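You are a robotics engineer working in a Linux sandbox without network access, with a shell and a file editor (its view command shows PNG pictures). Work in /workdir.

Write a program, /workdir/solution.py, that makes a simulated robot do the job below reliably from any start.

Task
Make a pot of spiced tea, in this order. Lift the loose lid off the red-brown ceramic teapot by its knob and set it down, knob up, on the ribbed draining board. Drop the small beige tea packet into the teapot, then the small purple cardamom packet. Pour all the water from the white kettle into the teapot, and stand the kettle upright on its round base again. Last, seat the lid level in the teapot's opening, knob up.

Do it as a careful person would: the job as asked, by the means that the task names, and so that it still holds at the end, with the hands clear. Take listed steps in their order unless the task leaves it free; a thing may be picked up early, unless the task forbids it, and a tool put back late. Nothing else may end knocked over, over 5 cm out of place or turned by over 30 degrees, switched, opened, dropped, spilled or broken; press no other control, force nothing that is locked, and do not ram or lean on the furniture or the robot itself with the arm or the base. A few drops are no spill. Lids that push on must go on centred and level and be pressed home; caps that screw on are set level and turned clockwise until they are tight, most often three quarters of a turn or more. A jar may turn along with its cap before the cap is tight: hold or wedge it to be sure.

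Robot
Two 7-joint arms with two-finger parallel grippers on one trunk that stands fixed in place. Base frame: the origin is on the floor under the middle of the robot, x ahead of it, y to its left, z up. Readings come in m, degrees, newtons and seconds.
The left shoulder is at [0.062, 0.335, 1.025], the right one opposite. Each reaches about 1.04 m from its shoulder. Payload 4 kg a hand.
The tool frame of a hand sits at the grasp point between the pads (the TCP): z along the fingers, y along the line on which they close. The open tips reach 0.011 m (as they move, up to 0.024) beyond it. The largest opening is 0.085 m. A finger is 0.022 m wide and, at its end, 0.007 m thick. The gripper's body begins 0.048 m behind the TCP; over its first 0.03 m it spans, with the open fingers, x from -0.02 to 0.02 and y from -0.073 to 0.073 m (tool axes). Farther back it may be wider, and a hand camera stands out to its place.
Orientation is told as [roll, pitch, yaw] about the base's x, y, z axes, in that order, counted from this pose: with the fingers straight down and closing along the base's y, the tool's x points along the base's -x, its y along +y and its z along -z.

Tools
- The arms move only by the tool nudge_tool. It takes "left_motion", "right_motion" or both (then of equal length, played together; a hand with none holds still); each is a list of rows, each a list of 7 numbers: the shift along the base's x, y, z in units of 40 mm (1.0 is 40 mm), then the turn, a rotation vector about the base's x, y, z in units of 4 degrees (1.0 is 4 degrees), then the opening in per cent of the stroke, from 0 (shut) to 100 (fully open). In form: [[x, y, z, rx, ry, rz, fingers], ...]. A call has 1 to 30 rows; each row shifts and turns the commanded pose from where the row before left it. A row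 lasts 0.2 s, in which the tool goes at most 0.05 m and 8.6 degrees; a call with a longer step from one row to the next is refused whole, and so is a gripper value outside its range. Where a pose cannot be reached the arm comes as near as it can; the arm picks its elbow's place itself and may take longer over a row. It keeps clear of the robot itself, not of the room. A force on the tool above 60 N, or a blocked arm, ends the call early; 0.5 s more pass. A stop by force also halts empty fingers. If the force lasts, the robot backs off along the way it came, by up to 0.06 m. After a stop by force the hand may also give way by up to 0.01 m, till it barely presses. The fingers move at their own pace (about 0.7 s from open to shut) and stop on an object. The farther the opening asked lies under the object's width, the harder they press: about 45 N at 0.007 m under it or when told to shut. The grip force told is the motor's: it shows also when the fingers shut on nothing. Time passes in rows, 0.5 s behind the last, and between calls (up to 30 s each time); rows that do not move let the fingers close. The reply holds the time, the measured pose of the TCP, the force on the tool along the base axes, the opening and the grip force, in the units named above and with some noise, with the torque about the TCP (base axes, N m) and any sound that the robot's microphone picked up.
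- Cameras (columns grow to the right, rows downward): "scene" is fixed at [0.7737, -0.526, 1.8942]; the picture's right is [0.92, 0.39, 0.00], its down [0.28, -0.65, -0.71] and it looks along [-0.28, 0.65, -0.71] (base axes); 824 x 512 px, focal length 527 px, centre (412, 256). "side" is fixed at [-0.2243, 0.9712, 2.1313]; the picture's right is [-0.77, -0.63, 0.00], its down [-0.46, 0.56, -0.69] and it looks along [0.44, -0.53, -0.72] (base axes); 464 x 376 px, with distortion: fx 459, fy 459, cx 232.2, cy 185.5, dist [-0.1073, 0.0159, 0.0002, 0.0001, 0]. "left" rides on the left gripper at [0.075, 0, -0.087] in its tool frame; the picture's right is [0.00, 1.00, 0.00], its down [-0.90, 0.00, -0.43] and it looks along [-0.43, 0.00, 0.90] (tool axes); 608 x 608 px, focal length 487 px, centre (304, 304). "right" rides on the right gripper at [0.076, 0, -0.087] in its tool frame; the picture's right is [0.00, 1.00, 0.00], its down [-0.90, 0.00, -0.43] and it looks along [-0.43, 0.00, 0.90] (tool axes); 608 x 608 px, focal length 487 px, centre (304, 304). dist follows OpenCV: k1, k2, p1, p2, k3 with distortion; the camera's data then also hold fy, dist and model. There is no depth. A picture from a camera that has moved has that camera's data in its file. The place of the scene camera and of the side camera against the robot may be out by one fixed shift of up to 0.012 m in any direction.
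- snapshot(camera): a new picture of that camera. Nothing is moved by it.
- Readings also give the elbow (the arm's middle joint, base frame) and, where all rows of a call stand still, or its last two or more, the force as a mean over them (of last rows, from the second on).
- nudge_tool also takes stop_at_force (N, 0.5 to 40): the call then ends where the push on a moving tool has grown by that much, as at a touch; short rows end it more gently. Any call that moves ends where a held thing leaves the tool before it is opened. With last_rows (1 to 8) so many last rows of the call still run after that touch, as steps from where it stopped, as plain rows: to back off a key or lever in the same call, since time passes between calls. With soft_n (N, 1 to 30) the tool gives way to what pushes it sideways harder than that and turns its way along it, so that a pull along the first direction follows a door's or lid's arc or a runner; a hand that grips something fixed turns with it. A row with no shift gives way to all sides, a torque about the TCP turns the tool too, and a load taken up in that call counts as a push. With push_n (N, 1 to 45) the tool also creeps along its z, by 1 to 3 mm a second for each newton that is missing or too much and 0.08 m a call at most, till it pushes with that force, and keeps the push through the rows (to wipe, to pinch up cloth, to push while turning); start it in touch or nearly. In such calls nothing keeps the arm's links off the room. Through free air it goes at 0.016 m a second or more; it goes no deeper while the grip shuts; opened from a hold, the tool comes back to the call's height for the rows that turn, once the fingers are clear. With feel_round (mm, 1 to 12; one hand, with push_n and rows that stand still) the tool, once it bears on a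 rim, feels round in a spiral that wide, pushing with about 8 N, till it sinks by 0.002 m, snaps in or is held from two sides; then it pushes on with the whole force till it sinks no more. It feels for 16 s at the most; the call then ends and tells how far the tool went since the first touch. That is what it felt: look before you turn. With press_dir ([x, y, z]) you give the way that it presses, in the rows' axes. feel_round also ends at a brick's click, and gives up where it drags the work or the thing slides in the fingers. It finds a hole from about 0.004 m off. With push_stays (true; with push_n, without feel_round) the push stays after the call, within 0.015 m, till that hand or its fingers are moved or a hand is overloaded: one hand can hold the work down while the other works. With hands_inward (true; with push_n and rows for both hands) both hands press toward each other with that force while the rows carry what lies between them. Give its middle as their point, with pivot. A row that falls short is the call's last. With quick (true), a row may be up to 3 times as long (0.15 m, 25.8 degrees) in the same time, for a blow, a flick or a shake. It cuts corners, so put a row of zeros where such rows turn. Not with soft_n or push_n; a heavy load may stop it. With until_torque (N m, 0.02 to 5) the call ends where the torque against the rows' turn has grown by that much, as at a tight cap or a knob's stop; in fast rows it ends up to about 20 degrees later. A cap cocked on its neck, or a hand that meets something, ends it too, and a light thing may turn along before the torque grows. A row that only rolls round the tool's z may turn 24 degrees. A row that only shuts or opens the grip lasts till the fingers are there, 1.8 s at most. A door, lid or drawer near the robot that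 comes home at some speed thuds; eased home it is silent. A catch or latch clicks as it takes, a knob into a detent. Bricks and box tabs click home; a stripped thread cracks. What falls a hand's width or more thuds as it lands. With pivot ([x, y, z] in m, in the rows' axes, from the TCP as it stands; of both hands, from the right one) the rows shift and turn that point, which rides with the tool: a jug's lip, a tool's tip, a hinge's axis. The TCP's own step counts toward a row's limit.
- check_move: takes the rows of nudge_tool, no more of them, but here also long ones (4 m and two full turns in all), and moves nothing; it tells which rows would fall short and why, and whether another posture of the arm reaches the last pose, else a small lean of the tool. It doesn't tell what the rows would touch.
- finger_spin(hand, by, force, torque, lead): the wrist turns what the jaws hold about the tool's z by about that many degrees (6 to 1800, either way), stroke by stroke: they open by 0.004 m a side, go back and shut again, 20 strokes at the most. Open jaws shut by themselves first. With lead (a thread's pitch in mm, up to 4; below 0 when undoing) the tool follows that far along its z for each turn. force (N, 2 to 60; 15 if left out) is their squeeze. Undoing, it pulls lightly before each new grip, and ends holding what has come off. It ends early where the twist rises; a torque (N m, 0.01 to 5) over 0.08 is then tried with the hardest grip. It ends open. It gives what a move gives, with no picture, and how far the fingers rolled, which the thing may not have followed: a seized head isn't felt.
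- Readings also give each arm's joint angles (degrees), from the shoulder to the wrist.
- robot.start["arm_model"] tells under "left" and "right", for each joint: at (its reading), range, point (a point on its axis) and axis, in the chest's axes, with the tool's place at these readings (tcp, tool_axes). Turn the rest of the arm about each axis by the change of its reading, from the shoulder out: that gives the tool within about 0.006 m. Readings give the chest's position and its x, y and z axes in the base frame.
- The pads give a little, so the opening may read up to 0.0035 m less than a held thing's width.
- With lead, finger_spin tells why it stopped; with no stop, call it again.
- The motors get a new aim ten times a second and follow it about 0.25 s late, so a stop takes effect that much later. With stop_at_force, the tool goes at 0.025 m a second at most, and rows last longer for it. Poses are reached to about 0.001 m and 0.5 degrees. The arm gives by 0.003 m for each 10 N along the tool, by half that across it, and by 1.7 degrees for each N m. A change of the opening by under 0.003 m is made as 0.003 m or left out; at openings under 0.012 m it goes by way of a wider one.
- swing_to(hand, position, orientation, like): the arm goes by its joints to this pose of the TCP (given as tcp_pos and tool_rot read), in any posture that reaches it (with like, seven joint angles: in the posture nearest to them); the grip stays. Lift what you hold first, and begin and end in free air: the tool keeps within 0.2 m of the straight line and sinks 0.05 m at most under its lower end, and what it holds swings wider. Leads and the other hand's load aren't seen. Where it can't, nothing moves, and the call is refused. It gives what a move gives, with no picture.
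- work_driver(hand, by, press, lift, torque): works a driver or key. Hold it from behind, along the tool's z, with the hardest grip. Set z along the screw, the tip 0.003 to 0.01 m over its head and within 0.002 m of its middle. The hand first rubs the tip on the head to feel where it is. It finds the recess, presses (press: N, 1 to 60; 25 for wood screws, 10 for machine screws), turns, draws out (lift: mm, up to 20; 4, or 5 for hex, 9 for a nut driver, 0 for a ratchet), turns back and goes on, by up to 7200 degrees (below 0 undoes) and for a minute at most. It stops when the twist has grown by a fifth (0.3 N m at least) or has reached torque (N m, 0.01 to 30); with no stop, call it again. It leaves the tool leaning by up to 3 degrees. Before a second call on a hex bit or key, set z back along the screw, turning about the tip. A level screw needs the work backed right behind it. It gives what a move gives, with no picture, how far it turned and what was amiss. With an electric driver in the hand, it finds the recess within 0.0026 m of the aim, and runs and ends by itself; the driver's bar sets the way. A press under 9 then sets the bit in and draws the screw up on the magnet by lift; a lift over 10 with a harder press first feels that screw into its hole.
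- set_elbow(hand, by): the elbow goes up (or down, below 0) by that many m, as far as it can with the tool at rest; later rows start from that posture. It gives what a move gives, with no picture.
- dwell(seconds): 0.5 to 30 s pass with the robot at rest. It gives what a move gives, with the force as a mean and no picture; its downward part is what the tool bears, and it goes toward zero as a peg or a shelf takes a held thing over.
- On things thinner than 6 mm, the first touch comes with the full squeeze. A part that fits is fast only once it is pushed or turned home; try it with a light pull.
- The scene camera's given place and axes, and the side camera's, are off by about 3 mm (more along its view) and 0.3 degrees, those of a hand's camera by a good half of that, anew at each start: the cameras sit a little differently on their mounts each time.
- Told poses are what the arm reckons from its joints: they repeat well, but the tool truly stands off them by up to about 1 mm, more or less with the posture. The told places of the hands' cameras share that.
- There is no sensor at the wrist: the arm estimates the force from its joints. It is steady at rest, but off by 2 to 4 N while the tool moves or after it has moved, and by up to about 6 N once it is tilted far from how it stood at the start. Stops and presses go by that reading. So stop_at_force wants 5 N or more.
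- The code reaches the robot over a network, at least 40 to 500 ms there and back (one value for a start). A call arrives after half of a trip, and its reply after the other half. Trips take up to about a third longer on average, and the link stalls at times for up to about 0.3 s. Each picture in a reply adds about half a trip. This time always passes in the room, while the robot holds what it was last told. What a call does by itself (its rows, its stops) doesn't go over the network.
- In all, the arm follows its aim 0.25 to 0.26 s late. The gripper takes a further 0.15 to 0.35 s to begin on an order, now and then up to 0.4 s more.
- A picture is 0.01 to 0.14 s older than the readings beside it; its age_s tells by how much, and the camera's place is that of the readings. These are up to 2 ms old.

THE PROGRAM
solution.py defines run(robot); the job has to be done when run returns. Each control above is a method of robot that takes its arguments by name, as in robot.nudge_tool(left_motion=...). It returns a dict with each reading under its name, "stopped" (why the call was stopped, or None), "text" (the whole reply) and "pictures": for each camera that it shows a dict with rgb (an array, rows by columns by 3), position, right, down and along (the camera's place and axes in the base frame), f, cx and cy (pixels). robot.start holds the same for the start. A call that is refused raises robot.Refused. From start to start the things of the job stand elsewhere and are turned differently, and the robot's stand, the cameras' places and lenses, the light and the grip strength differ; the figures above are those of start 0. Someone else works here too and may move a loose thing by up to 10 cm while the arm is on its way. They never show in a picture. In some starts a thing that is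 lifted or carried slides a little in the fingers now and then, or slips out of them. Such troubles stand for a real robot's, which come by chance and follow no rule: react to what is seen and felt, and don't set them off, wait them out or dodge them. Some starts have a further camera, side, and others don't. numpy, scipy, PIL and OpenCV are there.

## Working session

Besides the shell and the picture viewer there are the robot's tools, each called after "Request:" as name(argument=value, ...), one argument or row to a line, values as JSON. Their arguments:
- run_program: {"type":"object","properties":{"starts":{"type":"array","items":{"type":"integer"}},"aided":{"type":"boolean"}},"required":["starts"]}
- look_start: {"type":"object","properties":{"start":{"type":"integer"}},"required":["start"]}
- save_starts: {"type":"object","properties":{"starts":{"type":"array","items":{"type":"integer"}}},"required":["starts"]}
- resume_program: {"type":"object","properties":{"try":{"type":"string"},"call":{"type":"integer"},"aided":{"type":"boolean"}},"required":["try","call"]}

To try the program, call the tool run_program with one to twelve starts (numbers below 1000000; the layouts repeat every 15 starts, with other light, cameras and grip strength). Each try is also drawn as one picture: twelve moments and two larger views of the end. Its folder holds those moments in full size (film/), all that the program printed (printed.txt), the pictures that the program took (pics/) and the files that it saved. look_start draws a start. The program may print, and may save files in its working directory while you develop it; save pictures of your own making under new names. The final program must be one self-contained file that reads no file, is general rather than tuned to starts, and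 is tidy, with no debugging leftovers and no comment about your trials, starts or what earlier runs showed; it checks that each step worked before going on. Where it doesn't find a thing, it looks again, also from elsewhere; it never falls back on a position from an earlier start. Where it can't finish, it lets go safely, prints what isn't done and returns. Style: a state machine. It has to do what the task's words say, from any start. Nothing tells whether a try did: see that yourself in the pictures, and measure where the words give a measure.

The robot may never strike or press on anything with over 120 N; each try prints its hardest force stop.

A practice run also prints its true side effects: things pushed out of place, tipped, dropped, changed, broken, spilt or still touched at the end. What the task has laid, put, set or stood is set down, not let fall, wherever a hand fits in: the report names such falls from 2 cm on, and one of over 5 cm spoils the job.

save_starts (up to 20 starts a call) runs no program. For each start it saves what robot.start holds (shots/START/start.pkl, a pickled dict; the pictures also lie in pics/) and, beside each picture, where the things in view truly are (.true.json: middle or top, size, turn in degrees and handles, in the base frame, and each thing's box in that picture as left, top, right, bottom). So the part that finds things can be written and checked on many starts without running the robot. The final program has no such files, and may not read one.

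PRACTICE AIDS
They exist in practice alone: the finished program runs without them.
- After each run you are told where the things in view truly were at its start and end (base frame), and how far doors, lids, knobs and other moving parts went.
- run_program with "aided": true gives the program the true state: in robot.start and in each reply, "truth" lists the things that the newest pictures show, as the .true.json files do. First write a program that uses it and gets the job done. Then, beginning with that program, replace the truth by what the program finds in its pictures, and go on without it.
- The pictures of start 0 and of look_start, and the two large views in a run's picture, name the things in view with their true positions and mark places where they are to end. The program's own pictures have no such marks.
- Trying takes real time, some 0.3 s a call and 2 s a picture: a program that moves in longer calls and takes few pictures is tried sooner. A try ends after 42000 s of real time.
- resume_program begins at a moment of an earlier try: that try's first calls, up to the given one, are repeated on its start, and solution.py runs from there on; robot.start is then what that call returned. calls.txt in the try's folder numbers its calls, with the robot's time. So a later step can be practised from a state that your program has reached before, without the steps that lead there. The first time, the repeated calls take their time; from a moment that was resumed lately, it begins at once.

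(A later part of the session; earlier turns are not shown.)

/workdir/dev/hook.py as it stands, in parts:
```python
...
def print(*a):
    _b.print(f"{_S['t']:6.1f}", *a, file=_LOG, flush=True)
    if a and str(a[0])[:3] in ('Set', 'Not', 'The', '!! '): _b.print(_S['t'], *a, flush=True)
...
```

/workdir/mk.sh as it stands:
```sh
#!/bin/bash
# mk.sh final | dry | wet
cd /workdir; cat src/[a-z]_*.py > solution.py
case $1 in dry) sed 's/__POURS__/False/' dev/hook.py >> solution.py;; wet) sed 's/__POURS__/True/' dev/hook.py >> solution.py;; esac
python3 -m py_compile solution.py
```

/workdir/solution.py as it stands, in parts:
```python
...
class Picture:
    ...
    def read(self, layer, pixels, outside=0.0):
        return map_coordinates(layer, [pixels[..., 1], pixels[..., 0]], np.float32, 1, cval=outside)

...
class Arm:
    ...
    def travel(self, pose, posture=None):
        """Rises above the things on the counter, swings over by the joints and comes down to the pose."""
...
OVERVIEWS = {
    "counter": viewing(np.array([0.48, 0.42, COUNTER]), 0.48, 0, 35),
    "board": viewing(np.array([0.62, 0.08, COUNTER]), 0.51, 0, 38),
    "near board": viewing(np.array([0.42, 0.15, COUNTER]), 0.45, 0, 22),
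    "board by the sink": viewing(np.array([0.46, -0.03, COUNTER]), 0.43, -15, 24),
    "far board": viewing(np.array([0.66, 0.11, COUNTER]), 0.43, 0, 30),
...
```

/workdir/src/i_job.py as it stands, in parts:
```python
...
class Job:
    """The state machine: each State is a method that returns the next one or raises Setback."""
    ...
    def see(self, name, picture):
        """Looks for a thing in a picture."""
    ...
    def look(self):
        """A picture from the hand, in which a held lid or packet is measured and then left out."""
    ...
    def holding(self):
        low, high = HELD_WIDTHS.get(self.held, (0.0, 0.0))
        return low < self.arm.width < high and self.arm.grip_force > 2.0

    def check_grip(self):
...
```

```bash
cd /workdir && cat src/c_pic.py src/d_fit.py src/e_things.py
```

```text
# ---------------------------------------------------------------------------- pictures


class Picture:
    """A camera's picture with its geometry and its colours."""

    def __init__(self, data):
        self.eye = np.array(data["position"], float)
        self.axes = np.array([data["right"], data["down"], data["along"]], float).T
        self.focal = np.array([data["f"], data.get("fy", data["f"])], float)
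        self.centre = np.array([data["cx"], data["cy"]], float) - 0.5
        self.distortion = data.get("dist", (0.0, 0.0))[:2]
        rgb = cv2.GaussianBlur(np.asarray(data["rgb"], np.float32), (0, 0), 0.9)
        grey = rgb.mean(axis=2)
        self.size = np.array(grey.shape[::-1])
        self.clear = np.ones(grey.shape, np.uint8)

        # Colours are log ratios against the pale surroundings, which takes out light and cast.
        logs = np.log(rgb + 4.0)
        tint = logs[..., :2] - logs[..., 1:]
        pale = (grey >= 0.8 * np.percentile(grey, 70)) & (np.abs(tint).max(axis=2) < 0.35)
        if pale.any():
            tint -= np.median(tint[pale], axis=0)
        white = np.median(grey[pale]) if pale.any() else grey.max()
        red, yellow = tint[..., 0], tint[..., 1]
        light = np.log((grey + 8.0) / (white + 8.0))
        self.masks = {
            "red": (red > 0.42) & (yellow > 0.0) & (rgb[..., 0] > 12),
            "purple": (red > 0.15) & (yellow < -0.3) & (light > -2.3),
            "beige": (yellow > 0.0) & (red < 0.27) & (red < yellow + 0.05) & (light > -0.5),
            "beige in the pot": (yellow > 0.2) & (red < yellow + 0.1),
            "purple in the pot": (red > 0.1) & (yellow < -0.12),
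        }
        self.layers = {
            "light": light,
            "dark": -light,
            "hollow": -np.log(rgb[..., 0] + 8.0),
            "red": 1.7 * np.clip(red - 0.03, 0.0, 0.29) * np.clip(1 + 4 * yellow, 0.0, 1.0),
            "purple": 1.7 * np.clip(-yellow - 0.03, 0.0, 0.29),
            "beige": 2 * np.clip(yellow + red / 2 + 0.05, 0.0, 0.3) * np.clip(2.5 - 5 * red, 0.0, 1.0),
        }

    def _stretch(self, plane):
        square = (plane ** 2).sum(axis=-1, keepdims=True)
        return 1 + self.distortion[0] * square + self.distortion[1] * square ** 2

    def pixels(self, points):
        seen = (np.asarray(points) - self.eye) @ self.axes
        plane = seen[..., :2] / np.maximum(seen[..., 2:], 1e-3)
        return self.centre + self.focal * plane * self._stretch(np.clip(plane, -1.5, 1.5))

    def rays(self, pixels):
        plane = bent = (np.asarray(pixels, float) - self.centre) / self.focal
        for _ in range(6):
            plane = bent / self._stretch(plane)
        return unit(np.concatenate([plane, np.ones_like(plane[..., :1])], axis=-1) @ self.axes.T)

    def on_level(self, pixels, z):
        """Where the pixels' rays meet the height z."""
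        rays = self.rays(pixels)
        return self.eye + rays * (z - self.eye[2]) / np.minimum(rays[..., 2:], -1e-3)

    def read(self, layer, pixels, outside=0.0):
        return map_coordinates(layer, [pixels[..., 1], pixels[..., 0]], np.float32, 1, cval=outside)

    def shows(self, pixels):
        return self.read(self.clear, pixels) > 0.5

    def stencil(self, points, margin=0):
        """The pixels that a convex thing covers."""
        covered = np.zeros_like(self.clear)
        corners = np.clip(self.pixels(points), -9999, 9999).round().astype(np.int32)
        cv2.fillConvexPoly(covered, cv2.convexHull(corners), 1)
        return cv2.dilate(covered, np.ones((2 * margin + 1,) * 2, np.uint8)) > 0

    def hide(self, points, margin=5):
        """Leaves out of account what a convex thing covers."""
        self.clear[self.stencil(points, margin)] = 0

    def mask(self, colour, grain=3):
        found = (self.masks[colour] & (self.clear > 0)).astype(np.uint8)
        return cv2.morphologyEx(found, cv2.MORPH_OPEN, np.ones((grain, grain), np.uint8))

    def flat_view(self, layer, plane, half, step):
        """A layer as it lies on a plane, and the place of each of its cells."""
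        ticks = np.arange(-half, half, step)
        places = plane.point(np.stack(np.meshgrid(ticks, ticks, [0.0], indexing="ij"), axis=-1)[:, :, 0])
        return self.read(layer, self.pixels(places)), places


# ---------------------------------------------------------------------------- outline fitting


def ring(radius, z, first=0.0, last=360.0, count=61):
    angles = np.radians(np.linspace(first, last, count))
    return np.stack([radius * np.cos(angles), radius * np.sin(angles), np.full(count, z)], axis=1)


def lathed(*profile):
    """Points on a round body with this profile of (radius, height)."""
    return np.vstack([ring(radius, z) for radius, z in profile])


def box(xs, ys, zs):
    return np.array([(x, y, z) for x in xs for y in ys for z in zs], float)


def spaced(line, count):
    """Evenly spread points on a line of corners, and its direction at each."""
    lengths = np.concatenate([[0.0], np.cumsum(np.linalg.norm(np.diff(line, axis=0), axis=1))])
    marks = (np.arange(count) + 0.5) / count * lengths[-1]
    before = np.searchsorted(lengths, marks) - 1
    directions = unit(line[before + 1] - line[before])
    return line[before] + directions * (marks - lengths[before])[:, None], directions


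class Solid(NamedTuple):
    """A convex part that has more of `layer` than what lies behind it (None: any contrast)."""
    points: np.ndarray
    layer: Optional[str]
    count: int = 80

    def outline(self, eye):
        """Points of the outline as seen from `eye`, and the outward direction at each."""
        ahead = unit(self.points.mean(axis=0) - eye)
        across = unit(np.cross(ahead, np.eye(3)[np.abs(ahead).argmin()]))
        seen = (self.points - eye) @ np.column_stack([across, np.cross(ahead, across), ahead])
        flat = 1000 * seen[:, :2] / np.maximum(seen[:, 2:], 1e-3)
        corners = cv2.convexHull(flat.astype(np.float32), returnPoints=False)[:, 0]
        points, directions = spaced(self.points[np.append(corners, corners[0])], self.count)
        return points, unit(np.cross(directions, points - eye))


class Tube(NamedTuple):
    """A bent round bar, given by its centre line."""
    points: np.ndarray
    radius: float
    layer: Optional[str]
    count: int = 40

    def outline(self, eye):
        centres, directions = spaced(self.points, self.count)
        outward = unit(np.cross(directions, centres - eye))
        return (np.vstack([centres + self.radius * outward, centres - self.radius * outward]),
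                np.vstack([outward, -outward]))


class Fit(NamedTuple):
    pose: Pose
    support: float  # share of the outline in view that has an edge on it
    seen: float     # share of the outline that is in view


def outline_in(picture, part, pose):
    """A part's outline: its points in the thing's frame, their pixels and the outward normals."""
    points, outward = part.outline(pose.local(picture.eye))
    pixels = picture.pixels(pose.point(points))
    return points, pixels, unit(picture.pixels(pose.point(points + 1e-4 * outward)) - pixels)


def find_edges(picture, part, pixels, normals, reach):
    """The clearest edge along each normal: how many pixels out it lies, and whether there is one."""
    steps = np.arange(-reach - 2.0, reach + 2.5)
    samples = pixels[:, None] + normals[:, None] * steps[:, None]
    along = normals[:, None, ::-1] * (1, -1)
    layer = picture.layers[part.layer or "light"]
    profile = np.mean([picture.read(layer, samples + k * along, np.nan) for k in (-1.5, 0, 1.5)], axis=0)
    profile[~picture.shows(samples)] = np.nan
    fall = np.nan_to_num(profile[:, :-2] - profile[:, 2:])
    fall = fall if part.layer else np.abs(fall)
    rows = np.arange(len(fall))
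    peaks = (fall[:, 1:-1] >= fall[:, :-2]) & (fall[:, 1:-1] >= fall[:, 2:])
    nearness = 1 - 0.5 * (steps[2:-2] / reach) ** 2
    best = (np.minimum(fall[:, 1:-1], 0.3) * nearness * peaks).argmax(axis=1)
    left, top, right = (fall[rows, best + k] for k in range(3))
    between = (left - right) / np.minimum(2 * (left - 2 * top + right), -1e-6)
    return steps[2 + best] + np.clip(between, -0.5, 0.5), (top > 0.04) & peaks[rows, best]


def varied(pose, change):
    """The pose shifted along and turned about its own axes."""
    return pose.then(Pose(change[:3], turn(*change[3:])))


def fit_outline(pictures, parts, guess, slack, reaches=(24, 16, 10, 6, 4, 3)):
    """Moves a thing's model from `guess` until its outline lies on the pictures' edges.

    `slack` is how far the guess may be out, along and about the thing's own axes.
    """
    slack, amounts = np.array(slack, float), np.zeros(6)
    for reach in reaches:
        pose = varied(guess, amounts * slack)
        probes = [varied(guess, (amounts + 0.01 * step) * slack) for step in np.eye(6)]
        slopes, gaps, shown = [], [], []
        for picture in pictures:
            for part in parts:
                points, pixels, normals = outline_in(picture, part, pose)
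                gap, found = find_edges(picture, part, pixels, normals, reach)
                moved = np.array([picture.pixels(probe.point(points)) for probe in probes]) - pixels
                slopes.append(((moved * normals).sum(axis=2).T / 0.01)[found])
                gaps.append(gap[found])
                shown.append(picture.shows(pixels))
        slopes, gaps, shown = np.vstack(slopes), np.concatenate(gaps), np.concatenate(shown)
        step = np.zeros(6)
        for scale in np.geomspace(reach, max(1.0, reach / 6), 6):
            weights = 0.1 / (1 + ((gaps - slopes @ step) / scale) ** 2) ** 2
            weighted = slopes.T * weights
            step = np.linalg.solve(weighted @ slopes + np.eye(6), weighted @ gaps - amounts)
        amounts += step
    on_edge = (np.abs(gaps - slopes @ step) < 2.0).sum()
    return Fit(varied(guess, amounts * slack), on_edge / max(shown.sum(), 1), shown.mean())


# ---------------------------------------------------------------------------- the things

COUNTER = 0.910
BOARD = COUNTER + 0.008
RIB_PITCH = 0.024

# Teapot: origin under its middle, x toward the spout.
RIM = 0.119
POT_BODY = Solid(lathed((0.051, 0.010), (0.061, 0.025), (0.069, 0.042), (0.070, 0.056), (0.0695, 0.068),
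                        (0.0665, 0.081), (0.062, 0.096), (0.053, 0.107), (0.045, 0.116)), "red", 120)
POT_MOUTH = Solid(ring(0.038, RIM), "hollow", 300)
POT_SPOUT = np.array([[0.082, 0, 0.062], [0.100, 0, 0.080], [0.112, 0, 0.097], [0.125, 0, 0.112]])
POT_HANDLE = np.array([[-0.085, 0, 0.097], [-0.100, 0, 0.095], [-0.112, 0, 0.083], [-0.116, 0, 0.065]])

# Lid: origin under the middle of the flange that goes into the teapot.
LID_FLANGE = 0.010
LID_DISC = Solid(lathed((0.043, 0.0106), (0.040, 0.0135), (0.020, 0.022)), "red")
LID_RIM = Solid(ring(0.043, 0.0106), None)
LID_KNOB = Solid(lathed((0.008, 0.031), (0.010, 0.035), (0.008, 0.039)), None, 30)

# Packets: origin in the middle, x along the short side.
PACKET_SIDES = (0.050, 0.058)
PACKET_THICKNESS = 0.014
PACKET = np.vstack([box((-0.025, 0.025), (-0.0255, 0.0255), (-0.005, 0.005)),
                    box((-0.0215, 0.0215), (-0.029, 0.029), (-0.005, 0.005))])

# Kettle: origin under its middle, x toward the handle.
KETTLE_SEAT = COUNTER + 0.016
KETTLE_LIP = np.array([-0.081, 0.0, 0.194])
KETTLE_BODY = Solid(lathed((0.0808, 0.0055), (0.060, 0.200), (0.058, 0.202), (0.0345, 0.209)), None, 120)
KETTLE_HANDLE = Tube(np.array([
    [0.066, 0, 0.1775], [0.087, 0, 0.1795], [0.0965, 0, 0.180], [0.107, 0, 0.1775], [0.1165, 0, 0.1695],
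    [0.122, 0, 0.158], [0.125, 0, 0.1145], [0.127, 0, 0.073], [0.124, 0, 0.0595], [0.1165, 0, 0.0485],
    [0.105, 0, 0.043], [0.085, 0, 0.0375]]), 0.012, None, 50)
KETTLE_GAUGE = Solid(np.vstack([ring(0.0768, 0.033, -112, -92, 4), ring(0.0655, 0.143, -112, -92, 4)]), "dark", 60)
KETTLE_SWITCH = Solid(box((0.099, 0.1235), (-0.012, 0.012), (0.020, 0.025)) @ turn(0, 0, -60).T, "dark", 24)
KETTLE = (KETTLE_BODY, KETTLE_HANDLE, KETTLE_GAUGE, KETTLE_SWITCH)
HANDLE_BAR = np.array([0.1227, 0.0, 0.142])
HANDLE_CLOSE_UP = (KETTLE_HANDLE._replace(points=KETTLE_HANDLE.points[:6], count=60),
                   KETTLE_HANDLE._replace(points=KETTLE_HANDLE.points[5:11], count=45))
```

```bash
cd /workdir && cat src/f_find.py; cat dev/hook.py; cat dev/chk.py
```

```text
# ---------------------------------------------------------------------------- finding them


def upright(place, azimuth=0.0):
    return Pose(np.asarray(place, float), turn(0, 0, azimuth))


def level_in_view(picture, z):
    return upright(picture.on_level(picture.centre, z))


def best_fit(fits, support, seen):
    """The best of the fits, if it is good enough."""
    good = [fit for fit in fits if fit.support >= support and fit.seen >= seen]
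    return max(good, key=lambda fit: fit.support * fit.seen ** 0.5, default=None)


def red_discs(picture, z, radius, step=0.003):
    """The likeliest places for a red round thing of this size at this height."""
    signed = np.where(picture.mask("red"), 1.0, -1.0 * (picture.layers["light"] > -1.3)) * picture.clear
    view, places = picture.flat_view(signed, level_in_view(picture, z), 0.5, step)
    ticks = np.arange(-round(1.45 * radius / step), round(1.45 * radius / step) + 1) * step / radius
    distance = np.hypot(*np.meshgrid(ticks, ticks))
    inside, around = distance < 1.0, (distance > 1.0) & (distance < 1.45)
    score = cv2.filter2D(view, -1, inside / inside.sum() - around / around.sum())
    found = []
    while len(found) < 3 and score.max() > 0.45:
        found.append(places[np.unravel_index(score.argmax(), score.shape)])
        score[apart(places, found[-1]) < radius] = 0.0
    return found


def spout_axis(picture, place):
    """Azimuth of the teapot's spout, or of its handle, or None if neither shows."""
    body = picture.stencil(place + POT_BODY.points, 1)
    signed = (2.0 * picture.mask("red") - 1.0) * picture.clear * ~body
    azimuths = np.arange(0.0, 360.0, 3.0)
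    arms = np.vstack([POT_SPOUT, POT_HANDLE])
    scores = np.array([picture.read(signed, picture.pixels(upright(place, a).point(arms))).sum() for a in azimuths])
    scores = scores + np.roll(scores, 1) + np.roll(scores, -1)
    return azimuths[scores.argmax()] if scores.max() > 6 else None


def fit_pot(picture, guess):
    """Fits the teapot's body and, if the lid is off, its mouth as well."""
    slack = (0.02, 0.02, 0.001, 0, 0, 0)
    body = fit_outline([picture], [POT_BODY], upright(guess), slack)
    if body.support < 0.35 or not pot_is_open(picture, body.pose):
        return body
    whole = fit_outline([picture], [POT_BODY, POT_MOUTH], body.pose, slack, (16, 10, 6, 4, 3))
    return body._replace(pose=whole.pose, support=max(body.support, whole.support - 0.15))


def find_pot(picture, expected=None):
    """The teapot's pose, or None."""
    guesses = [at_height(place, COUNTER) for place in red_discs(picture, COUNTER + 0.06, 0.07)]
    guesses += [] if expected is None else [expected.place]
    fit = best_fit([fit_pot(picture, guess) for guess in guesses], 0.45, 0.3)
    if fit is None:
        return None
    place = at_height(fit.pose.place, COUNTER)
    azimuth = spout_axis(picture, place)
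    if azimuth is None:
        return Pose(place, np.eye(3) if expected is None else expected.axes)
    return upright(place, azimuth)


def pot_stands_at(picture, pot):
    """Whether the teapot's outline is where it is expected; a part of it in view is enough."""
    fit = fit_outline([picture], [POT_BODY, POT_MOUTH], pot, (0.004, 0.004, 0.001, 0, 0, 0), (16, 10, 6, 4, 3))
    return fit.support > 0.45 and apart(fit.pose.place, pot.place) < 0.008


def pot_gloom(picture, pot):
    """How much less red light comes from the opening than from the shoulder: none with the lid on."""
    inside = picture.stencil(pot.point(ring(0.034, RIM))) & (picture.clear > 0)
    shoulder = picture.pixels(pot.point(ring(0.050, RIM - 0.010)))
    shoulder = shoulder[picture.shows(shoulder)]
    if inside.sum() < 20 or len(shoulder) < 8:
        return 0.0
    return np.median(picture.layers["hollow"][inside]) - np.median(picture.read(picture.layers["hollow"], shoulder))


def pot_is_open(picture, pot):
    return pot_gloom(picture, pot) > 0.27


def water_in_pot(picture, pot):
    """Seen from above, water mirrors the room, while the dry inside is almost black."""
    return 0.27 < pot_gloom(picture, pot) < 1.13


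def find_lid(picture):
    """The pose of the lid lying on the board or the counter, or None."""
    fits = [fit_outline([picture], [LID_DISC], upright(at_height(place, BOARD)), (0.02, 0.02, 0.006, 0, 0, 0))
            for place in red_discs(picture, BOARD + 0.012, 0.043)]
    fit = best_fit(fits, 0.65, 0.45)
    return fit and fit.pose


def lid_seat(pot):
    return upright(pot.point([0, 0, RIM - LID_FLANGE]))


def find_lid_on_pot(picture, pot):
    """The pose of the lid in the teapot's opening, or None."""
    if pot_is_open(picture, pot):
        return None
    fit = fit_outline([picture], [LID_RIM, LID_KNOB], lid_seat(pot), (0.003, 0.003, 0.001, 1, 1, 0), (10, 6, 4, 3))
    return fit.pose if fit.support > 0.5 else None


def coloured_patches(picture, colour, step=0.003):
    """The likeliest poses for a packet, each with how much both its ends stand out from label and surroundings."""
    top = level_in_view(picture, BOARD + PACKET_THICKNESS)
    tinted = picture.layers[colour] * picture.clear
    around, places = picture.flat_view(tinted, top, 0.45, step)
    face = picture.flat_view(tinted * picture.masks[colour], top, 0.45, step)[0]
    ticks = np.arange(-18, 19) * step
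    azimuths, scores = np.arange(0, 180, 15), []
    for azimuth in azimuths:
        x, y, _ = (box(ticks, ticks, [0.0]) @ turn(0, 0, azimuth)).T.reshape(3, len(ticks), len(ticks))
        ends = [(abs(x) < 0.023) & (abs(y - middle) < 0.008) for middle in (-0.019, 0.019)]
        label = (abs(x) < 0.023) & (abs(y) < 0.006)
        rest = label | (abs(np.maximum(abs(x) + 0.004, abs(y)) - 0.036) < 0.004)
        scores.append(np.minimum(*(cv2.filter2D(face, -1, end / end.sum()) for end in ends))
                      - cv2.filter2D(around, -1, rest / rest.sum()))
    scores, found = np.array(scores), []
    while len(found) < 3 and scores.max() > 0.08:
        best, *cell = np.unravel_index(scores.argmax(), scores.shape)
        place = places[tuple(cell)] - PACKET_THICKNESS / 2 * UP
        found.append((upright(place, azimuths[best]), scores.max()))
        scores[:, apart(places, place) < 0.05] = 0.0
    return found


def find_packet(picture, colour):
    """The pose of a packet lying on the board or the counter, or None."""
    packet, best = None, 0.06
    for guess, contrast in coloured_patches(picture, colour):
        fit = fit_outline([picture], [Solid(PACKET, colour)], guess, (0.01, 0.01, 0.004, 0, 0, 15))
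        merit = contrast * fit.support * fit.seen
        if fit.support > 0.58 and fit.seen > 0.6 and merit > best:
            packet, best = fit.pose, merit
    return packet


def packet_in_pot(picture, pot, colour):
    inside = picture.stencil(pot.point(ring(0.034, RIM)))
    return picture.mask(colour + " in the pot", 7)[inside].sum() > 0.03 * inside.sum()


def find_ribs(picture, step=0.002):
    """The ribbed area's corners, or None: ribs are stripes of one direction and pitch."""
    plane = level_in_view(picture, BOARD)
    plain = picture.clear * ~(picture.masks["red"] | picture.masks["purple"]) * (picture.layers["light"] > -1.0)
    shade, places = picture.flat_view(picture.layers["light"], plane, 0.32, step)
    known = picture.flat_view(plain, plane, 0.32, step)[0]
    ripple = known * (shade - blurred(shade * known, 4) / (blurred(known, 4) + 1e-3))
    ripple = np.clip(ripple, -0.15, 0.15)
    rates = np.stack(np.meshgrid(*[np.fft.fftfreq(len(ripple), step)] * 2, indexing="ij"), axis=-1)
    likely = np.abs(np.linalg.norm(rates, axis=-1) - 1 / RIB_PITCH) < 0.25 / RIB_PITCH
    rate = rates.reshape(-1, 2)[(np.abs(np.fft.fft2(ripple)) * likely).argmax()]
    phase = 2 * np.pi * places[..., :2] @ rate
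    strength = np.hypot(*(blurred(ripple * wave(phase), 0.7 * RIB_PITCH / step) for wave in (np.cos, np.sin)))
    ribbed = (strength > max(0.45 * np.percentile(strength, 96), 0.01)).astype(np.uint8)
    ribbed = cv2.morphologyEx(ribbed, cv2.MORPH_OPEN, np.ones((25, 25), np.uint8))
    contours = cv2.findContours(ribbed, cv2.RETR_EXTERNAL, cv2.CHAIN_APPROX_SIMPLE)[0]
    if not contours:
        return None
    cells = max(contours, key=cv2.contourArea)[:, 0]
    corners = cv2.convexHull(places[cells[:, 1], cells[:, 0], :2].astype(np.float32))
    return corners if cv2.contourArea(corners) > 0.03 else None


def blurred(layer, cells):
    return cv2.GaussianBlur(layer.astype(np.float32), (0, 0), cells)


def depth_within(corners, point):
    """How far a point lies inside an outline, seen from above; negative outside."""
    return cv2.pointPolygonTest(corners, (float(point[0]), float(point[1])), True)


def search_kettle(picture):
    """The likeliest poses of a kettle on its base: where its outline meets the most edges."""
    smooth = blurred(picture.layers["light"], 1.5)
    slope = np.stack(np.gradient(smooth)[::-1], axis=-1)
    normals = np.array([heading(a)[:2] for a in np.arange(0, 360, 22.5)])
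    falls = np.array([cv2.dilate(np.clip(-slope @ n - 0.7 * np.abs(slope @ (n[::-1] * (1, -1))), 0, 0.04),
                                 np.ones((7, 7))) * picture.clear for n in normals])
    falls = np.pad(falls, ((0, 0), (1, 1), (1, 1)))
    shifts = box(*[np.arange(-0.03, 0.031, 0.0075)] * 2, [0.0])
    middle = at_height(picture.on_level(picture.centre, KETTLE_SEAT + 0.09), KETTLE_SEAT)
    found = []
    for place in middle + box(*[np.arange(-3, 4) * 0.0675] * 2, [0.0]):
        for azimuth in range(0, 360, 12):
            pose, score = upright(place, azimuth), 0.0
            for part in KETTLE:
                points, _, outward = outline_in(picture, part, pose)
                ways = (outward[::2] @ normals.T).argmax(axis=1)
                pixels = picture.pixels(pose.point(points[::2]) + shifts[:, None]).round().astype(int)
                columns, rows = (np.clip(pixels, -1, picture.size) + 1).transpose(2, 0, 1)
                fall, rise = falls[ways, rows, columns], falls[ways - 8, rows, columns]
                score = score + (rise if part.layer == "dark" else np.maximum(fall, rise)).sum(axis=1)
            found.append((score.max(), pose.shifted(shifts[score.argmax()])))
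    return [pose for _, pose in sorted(found, key=lambda entry: -entry[0])[:4]]


def find_kettle(pictures, guesses, lean=0.0):
    """The pose of the kettle standing on its base, leaning by `lean` at most, or None."""
    slack = (0.015, 0.015, 0.0015 + 0.001 * lean, lean, lean, 8)
    fit = best_fit([fit_outline(pictures, KETTLE, guess, slack) for guess in guesses], 0.55, 0.25)
    return fit and fit.pose


def measure_held(picture, parts, guess, pivot, slack):
    """Fits a held thing that may have slid along and turned about the grip at `pivot`."""
    about = Pose(guess.local(pivot), np.eye(3))
    parts = [part._replace(points=about.local(part.points)) for part in parts]
    fit = fit_outline([picture], parts, guess.then(about), slack, (40, 28, 18, 12, 8, 5, 3))
    return fit._replace(pose=fit.pose.then(about.inverse()))




# ---- development hook
import pickle as _pickle, builtins as _b, time as _time
if not __POURS__:
    POUR_STAGES = POUR_STAGES[:2] + (((60,), 0.61),)
    def water_in_pot(picture, pot): return True
_LOG = open('log.txt', 'w'); _TR = {}; _S = {'n': 0, 'state': '', 'job': None, 't': 0, 'bad': 0}
np.set_printoptions(precision=1, suppress=True, linewidth=200)
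def print(*a):
    _b.print(f"{_S['t']:6.1f}", *a, file=_LOG, flush=True)
    if a and str(a[0])[:3] in ('Set', 'Not', 'The', '!! '): _b.print(_S['t'], *a, flush=True)
_NAMES = {'teapot': 'teapot', 'teapot lid': 'lid', 'assam packet': 'beige', 'cardamom packet': 'purple', 'kettle': 'kettle', 'kettle base': 'base'}
def _origin(n, t):
    c = np.array(t['centre'])
    if n == 'teapot': return at_height(c + .0038 * heading(t['yaw']), t['foot_top_z'][0])
    if n == 'lid': return c - .02 * UP
    if n == 'kettle': return c - turn(0, 0, t['yaw']) @ [.032, 0, .098]
    return c
_call0 = Arm._call
def _call(self, control, **kw):
    r = _call0(self, control, **kw)
    try: _logged(self, control, kw, r)
    except Exception as e: print('   hook', repr(e))
    return r
def _logged(self, control, kw, r):
    _S['t'] = r.get('time_s', _S['t']); j = _S['job']
    if r.get('stopped'): print('   stop', control, r['stopped'][:90], 'F', r['left_contact_force'], 'p', r['left_tcp_pos'], 'w', r['left_width'])
    if 'heard' in r.get('text', '') or 'sound' in r.get('text', '').lower(): print('   sound', [l for l in r['text'].split('\n') if 'heard' in l or 'sound' in l.lower()], [k for k in r if 'sound' in k or 'hear' in k])
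    if control == 'swing_to': print('   swing', r['left_tcp_pos'], np.round(r['left_joint angles']))
    if control == 'snapshot':
        _S['seen'] = []
        for t in r.get('truth', []):
            if 'centre' not in t: continue
            n = _NAMES.get(t['name']); o = _TR.get(t['name']); _TR[t['name']] = t
            if n: _S['seen'].append(n)
            if n and o and n != j.held and _S.get('lastheld_' + n) is None:
                d = np.linalg.norm(np.array(o['centre']) - t['centre'])
                if d > .004: print('!! moved' if d > .012 and t['tilt'] < 20 else '   moved', n, o['centre'], o['yaw'], '->', t['centre'], t['yaw'], 'tilt', t['tilt'], 'in', _S['state'])
            if n: _S['lastheld_' + n] = True if n == j.held else None
        _S['hold'] = _true_hold(r.get('truth', []), self.pose)
        _S['n'] += 1; cam = kw['camera']
        _pickle.dump(dict(r['pictures'][cam], truth=dict(_TR), fresh=[t['name'] for t in r.get('truth', []) if 'centre' in t], p=self.pose.place, R=self.pose.axes, w=self.width, shift=self.camera_shift, true_hold=_S['hold'] and tuple(_S['hold']), held=j.held, hold=j.hold and tuple(j.hold)), open(f"{_S['n']:03d}_{_S['state']}_{cam}.pkl", 'wb'))
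    if j.held: _S['lastheld_' + j.held] = True
    return r
Arm._call = _call
def _truth(name):
    for k, n in _NAMES.items():
        if n == name and k in _TR: return _TR[k]
def _err(name, pose):
    t = _truth(name)
    if pose is None: return 'NONE'
    if t is None: return f'{pose.place*1000}'
    return f"{(pose.place - _origin(name, t)) * 1000}{'' if name in _S.get('seen', []) else '(stale)'}"
def _wrap(name, after):
    f = getattr(Job, name)
    def g(self, *a, **k):
        r = f(self, *a, **k)
        try: after(self, r, *a)
        except Exception as e: print('   hook', name, repr(e))
        return r
    setattr(Job, name, g)
_wrap('see', lambda s, r, name, p: print(f"   #{_S['n']} see", name, ('NONE' if r is None else 'ok') if name == 'ribs' else _err(name, r)))
_wrap('look', lambda s, r: s.held and print(f"   #{_S['n']} held", s.held, s.hold.place * 1000, 'err', _err(s.held, s.arm.pose.then(s.hold)), 'w', s.arm.width, s.arm.grip_force))
_wrap('pot_from_afar', lambda s, r, *a: print(f"   #{_S['n']} afar", {c: str((p.place - s.pot_afar[c].place)[:2] * 1000) if c in s.pot_afar else 'new' for c, p in r.items()}, 'of', len(s.arm.fixed_cameras)))
_stands0 = pot_stands_at
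def pot_stands_at(picture, pot):
    f = fit_outline([picture], [POT_BODY, POT_MOUTH], pot, (0.004, 0.004, 0.001, 0, 0, 0), (16, 10, 6, 4, 3))
    print(f"   #{_S['n']} stands {f.support:.2f} seen {f.seen:.2f}", (f.pose.place - pot.place) * 1000); return _stands0(picture, pot)
_wrap('look_at_kettle', lambda s, r: print(f"   #{_S['n']} kettle", _err('kettle', r), turn_between(np.eye(3), r.axes), 'true tilt', (_truth('kettle') or {}).get('tilt')))
_wrap('measure_kettle', lambda s, r: print(f"   #{_S['n']} hang", _hs(s.hold), 'w', s.arm.width, round(s.arm.grip_force), '| true', _hs(_S['hold']), _lip(s)))
_wrap('lower_onto', lambda s, r, pose, f: print('   lowered', r, (s.arm.pose.then(s.hold).place - pose.place) * 1000))
_wrap('look_into_pot', lambda s, r: print('   gloom %.2f' % pot_gloom(r, s.known['teapot'])))
_wrap('packet_side', lambda s, r, n: print('   side', r))
_KP = {}
def _kpoints(T):
    return {(t['name'], i): np.array(q) for t in T if t['name'] in ('kettle', 'kettle lid', 'kettle switch') and 'centre' in t for i, q in enumerate([t['centre'], *t.get('handles', [])])}
def _true_hold(T, tool):
    P = _kpoints(T); k = [t for t in T if t['name'] == 'kettle']
    if k and k[0]['tilt'] == 0 and k[0]['yaw'] == -60 and abs(k[0]['centre'][2] - 1.024) < .0015:
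        K = upright(_origin('kettle', k[0]), -60); _KP.update({n: K.local(q) for n, q in P.items() if n not in _KP})
    n = [q for q in P if q in _KP]
    if len({q[0] for q in n}) < 2 or len(n) < 3: return None
    A = np.array([_KP[q] for q in n]); B = np.array([P[q] for q in n])
    R = Rotation.align_vectors(B - B.mean(0), A - A.mean(0))[0].as_matrix()
    return tool.inverse().then(Pose(B.mean(0) - R @ A.mean(0), R))
def _hs(h):
    return 'None' if h is None else f"{(h.inverse().place - HANDLE_GRIP.place) * 1000} {turn_between(np.eye(3), HANDLE_GRIP.then(h).axes)} lip {(HANDLE_GRIP.then(h).point(KETTLE_LIP) - KETTLE_LIP) * 1000}"
def _lip(s):
    h = _S.get('hold')
    if h is None or s.side is None or s.carried().axes[2, 2] > .9: return ''
    k = s.arm.pose.then(h); t = _truth('teapot')
    return f"tilt {np.degrees(np.arccos(k.axes[2, 2])):.0f} lip-mouth {(k.point(KETTLE_LIP) - _origin('teapot', t) - RIM * UP) @ turn(0, 0, s.side) * 1000}"
for _st in State:
    def _mk(st):
        f = getattr(Job, st.name.lower())
        def g(self):
            _S['state'] = st.name.lower(); print(st.name); return f(self)
        setattr(Job, st.name.lower(), g)
    _mk(_st)
_side0 = pouring_side
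def pouring_side(pot):
    r = _side0(pot)
    print('   pour side', r, 'pot', pot.place * 1000, azimuth_of(pot.axes[:, 0])); return r
def run(robot):
    j = _S['job'] = Job(robot)
    for t in robot.start.get('truth', []): _TR.update({t['name']: t} if 'centre' in t else {})
    j.run(); print('   shift', j.arm.camera_shift * 1000, 'cpu', _time.process_time())
exec(open('dev/lib.py').read());exec(open('dev/pset.py').read())
from PIL import ImageDraw
ims=[]
for r in sorted(glob.glob(f'runs/{sys.argv[1]}_*')):
    s=int(r.split('start')[-1]);T=true_pot({'truth':layout(s)});view=viewing(T.point([0,0,RIM]),.24,-90)
    D=[loadp(f) for f in sorted(glob.glob(r+'/pics/*left.png'))]
    I=[d for d in D if np.linalg.norm(d['p']-view.place)<.03 and np.linalg.norm(turn_between(d['R'],view.axes))<5]
    if len(I)<3: print(s,'only',len(I));continue
    print(s,'gloom',[round(float(pot_gloom(make(d),T)),2) for d in I])
    col=[]
    for d,z,h in((I[-2],RIM,110),(I[-1],RIM,200),(D[-1],RIM,170)):
        c=Picture(d).pixels(T.point([0,0,z]));im=cv2.resize(cv2.getRectSubPix(d['rgb'],(2*h,2*h),tuple(map(float,c))),(300,300),interpolation=cv2.INTER_AREA)
        col.append(((im/255)**.7*255).astype(np.uint8))
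    im=Image.fromarray(np.vstack(col));ImageDraw.Draw(im).text((3,3),str(s),fill=(255,255,0));ims.append(im)
mont(ims,'v/a.png',6)
```

```bash
cd /workdir && python3 - <<'E'
p='src/i_job.py';s=open(p).read()
old="""        return low < self.arm.width < high and self.arm.grip_force > 2.0
"""
new="""        kept_apart = self.arm.grip_force > 2.0 or self.arm.width - self.arm.opening > 0.0015
        return kept_apart and low < self.arm.width < high
"""
assert old in s
open(p,'w').write(s.replace(old,new))
E
./mk.sh dry && cat >> solution.py <<'E'

_survey0 = Job.survey
def _survey(self):
    r = _survey0(self)
    for v in OVERVIEWS:
        self.arm.travel(OVERVIEWS[v]); p = self.look(); print('view', v, self.arm.pose.place)
        for n in ('ribs', 'beige', 'purple'): self.see(n, p)
    return r
Job.survey = _survey
E
python3 -m py_compile solution.py && echo ok
```

```text
ok
```

Request:
run_program(
  starts=[47,32,54],
  aided=true,
)

```text
start 47: the program ran to its end; ended at 300 s after 162 calls; force stops 0; side effects: none; picture: runs/023_start47/film.png
truly, at the start (base frame, m): teapot lid middle [0.464, 0.401, 1.039], turned -3.0 degrees; draining board top [0.6, 0.035, 0.918], turned 0.0 degrees; assam packet middle [0.729, -0.063, 0.925], turned -123.0 degrees; teapot middle [0.46, 0.401, 0.969], turned -3.0 degrees; cardamom packet middle [0.439, -0.074, 0.925], turned 157.0 degrees; kettle middle [0.79, 0.573, 1.024], turned -60.0 degrees; tap spout middle [0.736, -0.261, 1.179], turned to 0.0 degrees (shut 0.0, open 72.0); gas hob front left knob middle [0.334, 0.615, 0.93], turned to 0.0 degrees (shut 0.0, open 160.0)
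truly, at the end (base frame, m): teapot lid middle [0.465, 0.402, 1.039], turned -3.0 degrees; draining board top [0.6, 0.035, 0.918], turned 0.0 degrees; teapot middle [0.46, 0.401, 0.969], turned -3.0 degrees; kettle middle [0.789, 0.574, 1.024], turned -60.0 degrees; gas hob front left knob middle [0.334, 0.615, 0.93], turned to 0.0 degrees (shut 0.0, open 160.0); tap spout middle [0.736, -0.261, 1.179], turned to 0.0 degrees (shut 0.0, open 72.0)
truly, parts that move: tap spout turns from 0 (shut) to 72 (open) degrees: 0 at the start, 0 to 0 on the way, 0 at the end; gas hob front left knob turns from 0 (shut) to 160 (open) degrees: 0 at the start, 0 to 0 on the way, 0 at the end; gas hob back left knob turns from 0 (shut) to 160 (open) degrees: 0 at the start, 0 to 0 on the way, 0 at the end; toaster lever slides from 0 (shut) to 68 (open) mm: -0 at the start, -0 to -0 on the way, -0 at the end; corner cupboard drawer slides from 0 (shut) to 390 (open) mm: 0 at the start, 0 to 0 on the way, 0 at the end; drainer socket second switch turns from 0 (shut) to 20 (open) degrees: 20 at the start, 20 to 20 on the way, 20 at the end; drainer socket first switch turns from 0 (shut) to 20 (open) degrees: 20 at the start, 20 to 20 on the way, 20 at the end; toaster browning dial turns from 0 (shut) to 250 (open) degrees: 100 at the start, 100 to 100 on the way, 100 at the end
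300.3 The tea is made.

start 32: the program ran to its end; ended at 354 s after 166 calls; force stops 0; side effects: none; picture: runs/023_start32/film.png
truly, at the start (base frame, m): teapot lid middle [0.464, 0.401, 1.039], turned -3.0 degrees; draining board top [0.6, 0.035, 0.918], turned 0.0 degrees; assam packet middle [0.729, -0.063, 0.925], turned -123.0 degrees; teapot middle [0.46, 0.401, 0.969], turned -3.0 degrees; cardamom packet middle [0.439, -0.074, 0.925], turned 157.0 degrees; kettle middle [0.79, 0.573, 1.024], turned -60.0 degrees; tap spout middle [0.736, -0.261, 1.179], turned to 0.0 degrees (shut 0.0, open 72.0)
truly, at the end (base frame, m): teapot lid middle [0.465, 0.402, 1.039], turned -3.0 degrees; draining board top [0.6, 0.035, 0.918], turned 0.0 degrees; teapot middle [0.46, 0.401, 0.969], turned -3.0 degrees; kettle middle [0.791, 0.574, 1.024], turned -60.0 degrees; kettle base top [0.774, 0.601, 0.927], turned 0.0 degrees; gas hob front left knob middle [0.334, 0.615, 0.93], turned to 0.0 degrees (shut 0.0, open 160.0); tap spout middle [0.736, -0.261, 1.179], turned to 0.0 degrees (shut 0.0, open 72.0); gas hob back left knob middle [0.397, 0.714, 0.93], turned to 0.0 degrees (shut 0.0, open 160.0); oven temperature dial middle [0.191, 0.526, 0.812], turned to 0.0 degrees (shut 0.0, open 260.0)
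truly, parts that move: tap spout turns from 0 (shut) to 72 (open) degrees: 0 at the start, 0 to 0 on the way, 0 at the end; gas hob front left knob turns from 0 (shut) to 160 (open) degrees: 0 at the start, 0 to 0 on the way, 0 at the end; gas hob back left knob turns from 0 (shut) to 160 (open) degrees: 0 at the start, 0 to 0 on the way, 0 at the end; toaster lever slides from 0 (shut) to 68 (open) mm: -0 at the start, -0 to -0 on the way, -0 at the end; toaster cancel button slides from 0 (shut) to 2 (open) mm: -0 at the start, -0 to -0 on the way, -0 at the end; corner cupboard drawer slides from 0 (shut) to 390 (open) mm: 0 at the start, 0 to 0 on the way, 0 at the end; drainer socket second switch turns from 0 (shut) to 20 (open) degrees: 20 at the start, 20 to 20 on the way, 20 at the end; drainer socket first switch turns from 0 (shut) to 20 (open) degrees: 20 at the start, 20 to 20 on the way, 20 at the end
287.5 Setback while trying to stand the kettle on its base: the arm fell short of a pose
353.8 The tea is made.

start 54: the program ran to its end; ended at 270 s after 173 calls; force stops 0; side effects: none; picture: runs/023_start54/film.png
truly, at the start (base frame, m): teapot lid middle [0.379, 0.361, 1.039], turned -8.0 degrees; draining board top [0.55, 0.085, 0.918], turned 0.0 degrees; assam packet middle [0.486, 0.129, 0.925], turned -50.0 degrees; teapot middle [0.375, 0.361, 0.969], turned -8.0 degrees; cardamom packet middle [0.429, -0.004, 0.925], turned -23.0 degrees; kettle middle [0.74, 0.623, 1.024], turned -60.0 degrees; tap spout middle [0.686, -0.211, 1.179], turned to 0.0 degrees (shut 0.0, open 72.0); cold tap middle [0.763, -0.285, 0.966], turned to 0.0 degrees (shut 0.0, open 80.0)
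truly, at the end (base frame, m): teapot lid middle [0.379, 0.362, 1.039], turned -9.0 degrees; draining board top [0.55, 0.085, 0.918], turned 0.0 degrees; assam packet middle [0.381, 0.369, 0.925], turned -105.0 degrees; teapot middle [0.376, 0.362, 0.969], turned -8.0 degrees; cardamom packet middle [0.368, 0.369, 0.939], turned 6.0 degrees; kettle middle [0.741, 0.623, 1.024], turned -60.0 degrees; kettle base top [0.724, 0.651, 0.927], turned 0.0 degrees; tap spout middle [0.686, -0.211, 1.179], turned to 0.0 degrees (shut 0.0, open 72.0); gas hob front left knob middle [0.284, 0.665, 0.93], turned to 0.0 degrees (shut 0.0, open 160.0); cold tap middle [0.763, -0.285, 0.966], turned to 0.0 degrees (shut 0.0, open 80.0); gas hob back left knob middle [0.347, 0.764, 0.93], turned to 0.0 degrees (shut 0.0, open 160.0)
truly, parts that move: tap spout turns from 0 (shut) to 72 (open) degrees: 0 at the start, 0 to 0 on the way, 0 at the end; cold tap turns from 0 (shut) to 80 (open) degrees: 0 at the start, 0 to 0 on the way, 0 at the end; gas hob front left knob turns from 0 (shut) to 160 (open) degrees: 0 at the start, 0 to 0 on the way, 0 at the end; toaster lever slides from 0 (shut) to 68 (open) mm: -0 at the start, -0 to -0 on the way, -0 at the end; drainer socket second switch turns from 0 (shut) to 20 (open) degrees: 20 at the start, 20 to 20 on the way, 20 at the end; toaster cancel button slides from 0 (shut) to 2 (open) mm: -0 at the start, -0 to -0 on the way, -0 at the end; drainer socket first switch turns from 0 (shut) to 20 (open) degrees: 20 at the start, 20 to 20 on the way, 20 at the end; kettle lid turns from 0 (shut) to 82 (open) degrees: -0 at the start, -0 to -0 on the way, -0 at the end
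229.1 !! moved lid [0.621, 0.174, 0.938] -8.0 -> [0.657, 0.187, 0.938] -10.0 tilt 0 in grasp_lid
229.1 Setback while trying to take the lid by its knob: lid: moved by 0.018 m
236.8 !! moved lid [0.657, 0.187, 0.938] -10.0 -> [0.68, 0.195, 0.938] -10.0 tilt 0 in grasp_lid
236.8 Setback while trying to take the lid by its knob: lid: moved by 0.044 m
269.5 The tea is made.
```

```bash
cd /workdir && for s in 47 32 54; do echo "== $s"; grep -n -A4 '  *view \| view ' runs/023_start$s/log.txt | grep -v swing | cut -c1-110 | head -40; grep 'held beige\|held purple' runs/023_start$s/log.txt | cut -c1-140; done
```

```text
== 47
16:  41.1 view counter [0.3 0.4 1.2]
17-  41.1    #7 see ribs NONE
18-  41.1    #7 see beige NONE
19-  41.1    #7 see purple NONE
21:  48.2 view board [0.4 0.1 1.3]
22-  48.2    #8 see ribs ok
23-  48.2    #8 see beige [ 1.2 -1.9  1.2]
24-  48.2    #8 see purple NONE
26:  50.8 view near board [0.3 0.1 1.2]
27-  50.8    #9 see ribs ok
28-  50.8    #9 see beige NONE
29-  50.8    #9 see purple [ 0.8 -1.9 -1.3]
31:  54.2 view board by the sink [ 0.4 -0.   1.2]
32-  54.2    #10 see ribs ok
33-  54.2    #10 see beige NONE
34-  54.2    #10 see purple [ 0.5 -1.4 -1.1]
36:  57.2 view far board [0.5 0.1 1.2]
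37-  57.2    #11 see ribs ok
38-  57.2    #11 see beige [ 1.1 -0.6  1.2]
39-  57.2    #11 see purple NONE
41:  60.8 view far counter [0.4 0.4 1.3]
42-  60.8    #12 see ribs NONE
43-  60.8    #12 see beige NONE
44-  60.8    #12 see purple NONE
46:  66.2 view near counter [0.3 0.4 1.2]
47-  66.2    #13 see ribs NONE
48-  66.2    #13 see beige NONE
49-  66.2    #13 see purple NONE
50-  66.2 GRASP_LID
 108.8    #22 held beige [ 5.7  0.9 23.1] err [-0.8 -0.7 -0.1] w 0.0493 10.8
 116.7    #23 held beige [ 5.2  1.1 24.5] err [ 0.1  1.  -0.5] w 0.0493 10.7
 118.8    #24 held beige [ 5.3  1.1 24.8] err [-0.3  0.7 -1. ] w 0.0493 10.6
 145.0    #30 held purple [ 4.3 -0.3 27.2] err [ 0.9 -0.1 -3.6] w 0.0493 10.2
 149.9    #31 held purple [ 4.9  0.4 25.7] err [-0.2  1.6 -2.1] w 0.0493 11.1
 152.0    #32 held purple [ 4.7  0.8 25.3] err [-0.3  2.5 -0.6] w 0.0493 10.8
== 32
16:  50.0 view counter [0.3 0.4 1.2]
17-  50.0    #7 see ribs NONE
18-  50.0    #7 see beige NONE
19-  50.0    #7 see purple NONE
21:  57.6 view board [0.4 0.1 1.3]
22-  57.6    #8 see ribs ok
23-  57.6    #8 see beige [ 0.2 -1.3  1.1]
24-  57.6    #8 see purple NONE
26:  60.7 view near board [0.3 0.2 1.2]
27-  60.7    #9 see ribs ok
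28-  60.7    #9 see beige NONE
29-  60.7    #9 see purple [ 0.5 -1.8 -1.7]
31:  64.6 view board by the sink [ 0.4 -0.   1.2]
32-  64.6    #10 see ribs ok
33-  64.6    #10 see beige NONE
34-  64.6    #10 see purple [ 0.  -0.3 -0.9]
36:  68.2 view far board [0.5 0.1 1.2]
37-  68.2    #11 see ribs ok
38-  68.2    #11 see beige [ 0.2 -0.9  1.3]
39-  68.2    #11 see purple NONE
41:  72.5 view far counter [0.4 0.4 1.3]
42-  72.5    #12 see ribs NONE
43-  72.5    #12 see beige NONE
44-  72.5    #12 see purple NONE
46:  78.5 view near counter [0.3 0.4 1.2]
47-  78.5    #13 see ribs NONE
48-  78.5    #13 see beige NONE
49-  78.5    #13 see purple NONE
50-  78.5 GRASP_LID
 127.8    #22 held beige [ 5.8 -0.  22.6] err [-0.7  0.2 -0.2] w 0.0497 5.4
 136.6    #23 held beige [ 4.8 -0.5 23.1] err [0.6 1.9 0.9] w 0.0497 5.3
 139.3    #24 held beige [ 3.7 -0.1 24. ] err [-0.7  2.4  1. ] w 0.0497 5.0
 169.5    #30 held purple [ 5.4  0.5 27. ] err [ 0.2  1.6 -2.7] w 0.0497 4.4
 175.8    #31 held purple [ 5.7  0.6 25.9] err [-0.2  1.7 -0.9] w 0.0497 4.7
 178.5    #32 held purple [ 5.3  0.3 25.1] err [-0.3  2.8  0.7] w 0.0497 4.5
== 54
10:  15.6 view counter [0.3 0.4 1.2]
11-  15.6    #4 see ribs ok
12-  15.6    #4 see beige NONE
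13-  15.6    #4 see purple NONE
15:  22.5 view board [0.4 0.1 1.3]
16-  22.5    #5 see ribs ok
17-  22.5    #5 see beige [-2.4  2.1  0.4]
18-  22.5    #5 see purple [-0.7  0.3 -0.7]
20:  24.8 view near board [0.3 0.2 1.2]
21-  24.8    #6 see ribs ok
22-  24.8    #6 see beige [-0.   1.   0.6]
23-  24.8    #6 see purple [-0.6  0.2 -0.8]
25:  27.9 view board by the sink [ 0.4 -0.   1.2]
26-  27.9    #7 see ribs ok
27-  27.9    #7 see beige [0.2 1.9 0.3]
28-  27.9    #7 see purple [-0.1  0.7 -0.1]
30:  30.6 view far board [0.5 0.1 1.2]
31-  30.6    #8 see ribs ok
32-  30.6    #8 see beige [-0.4  0.9  0.9]
33-  30.6    #8 see purple [-1.2 -0.7 -0.8]
35:  34.0 view far counter [0.4 0.4 1.3]
36-  34.0    #9 see ribs NONE
37-  34.0    #9 see beige NONE
38-  34.0    #9 see purple NONE
40:  39.1 view near counter [0.3 0.4 1.2]
41-  39.1    #10 see ribs NONE
42-  39.1    #10 see beige NONE
43-  39.1    #10 see purple NONE
44-  39.1 GRASP_LID
  77.5    #19 held beige [ 5.4  0.2 22.2] err [-0.   0.4 -0.4] w 0.0576 5.3
  83.3    #20 held beige [ 5.1 -1.1 21.7] err [1.6 0.2 0.7] w 0.0576 5.3
  85.2    #21 held beige [ 4.3 -1.1 20.6] err [1.  0.  1.9] w 0.0576 4.5
 108.2    #27 held purple [ 5.  -2.  26.2] err [ 2.3  0.2 -2.6] w 0.0497 5.2
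 112.2    #28 held purple [ 5.5 -1.3 24.8] err [ 1.   0.6 -1. ] w 0.0497 5.8
 114.2    #29 held purple [ 4.1 -1.3 24.7] err [1.5 2.3 1. ] w 0.0497 5.3
```

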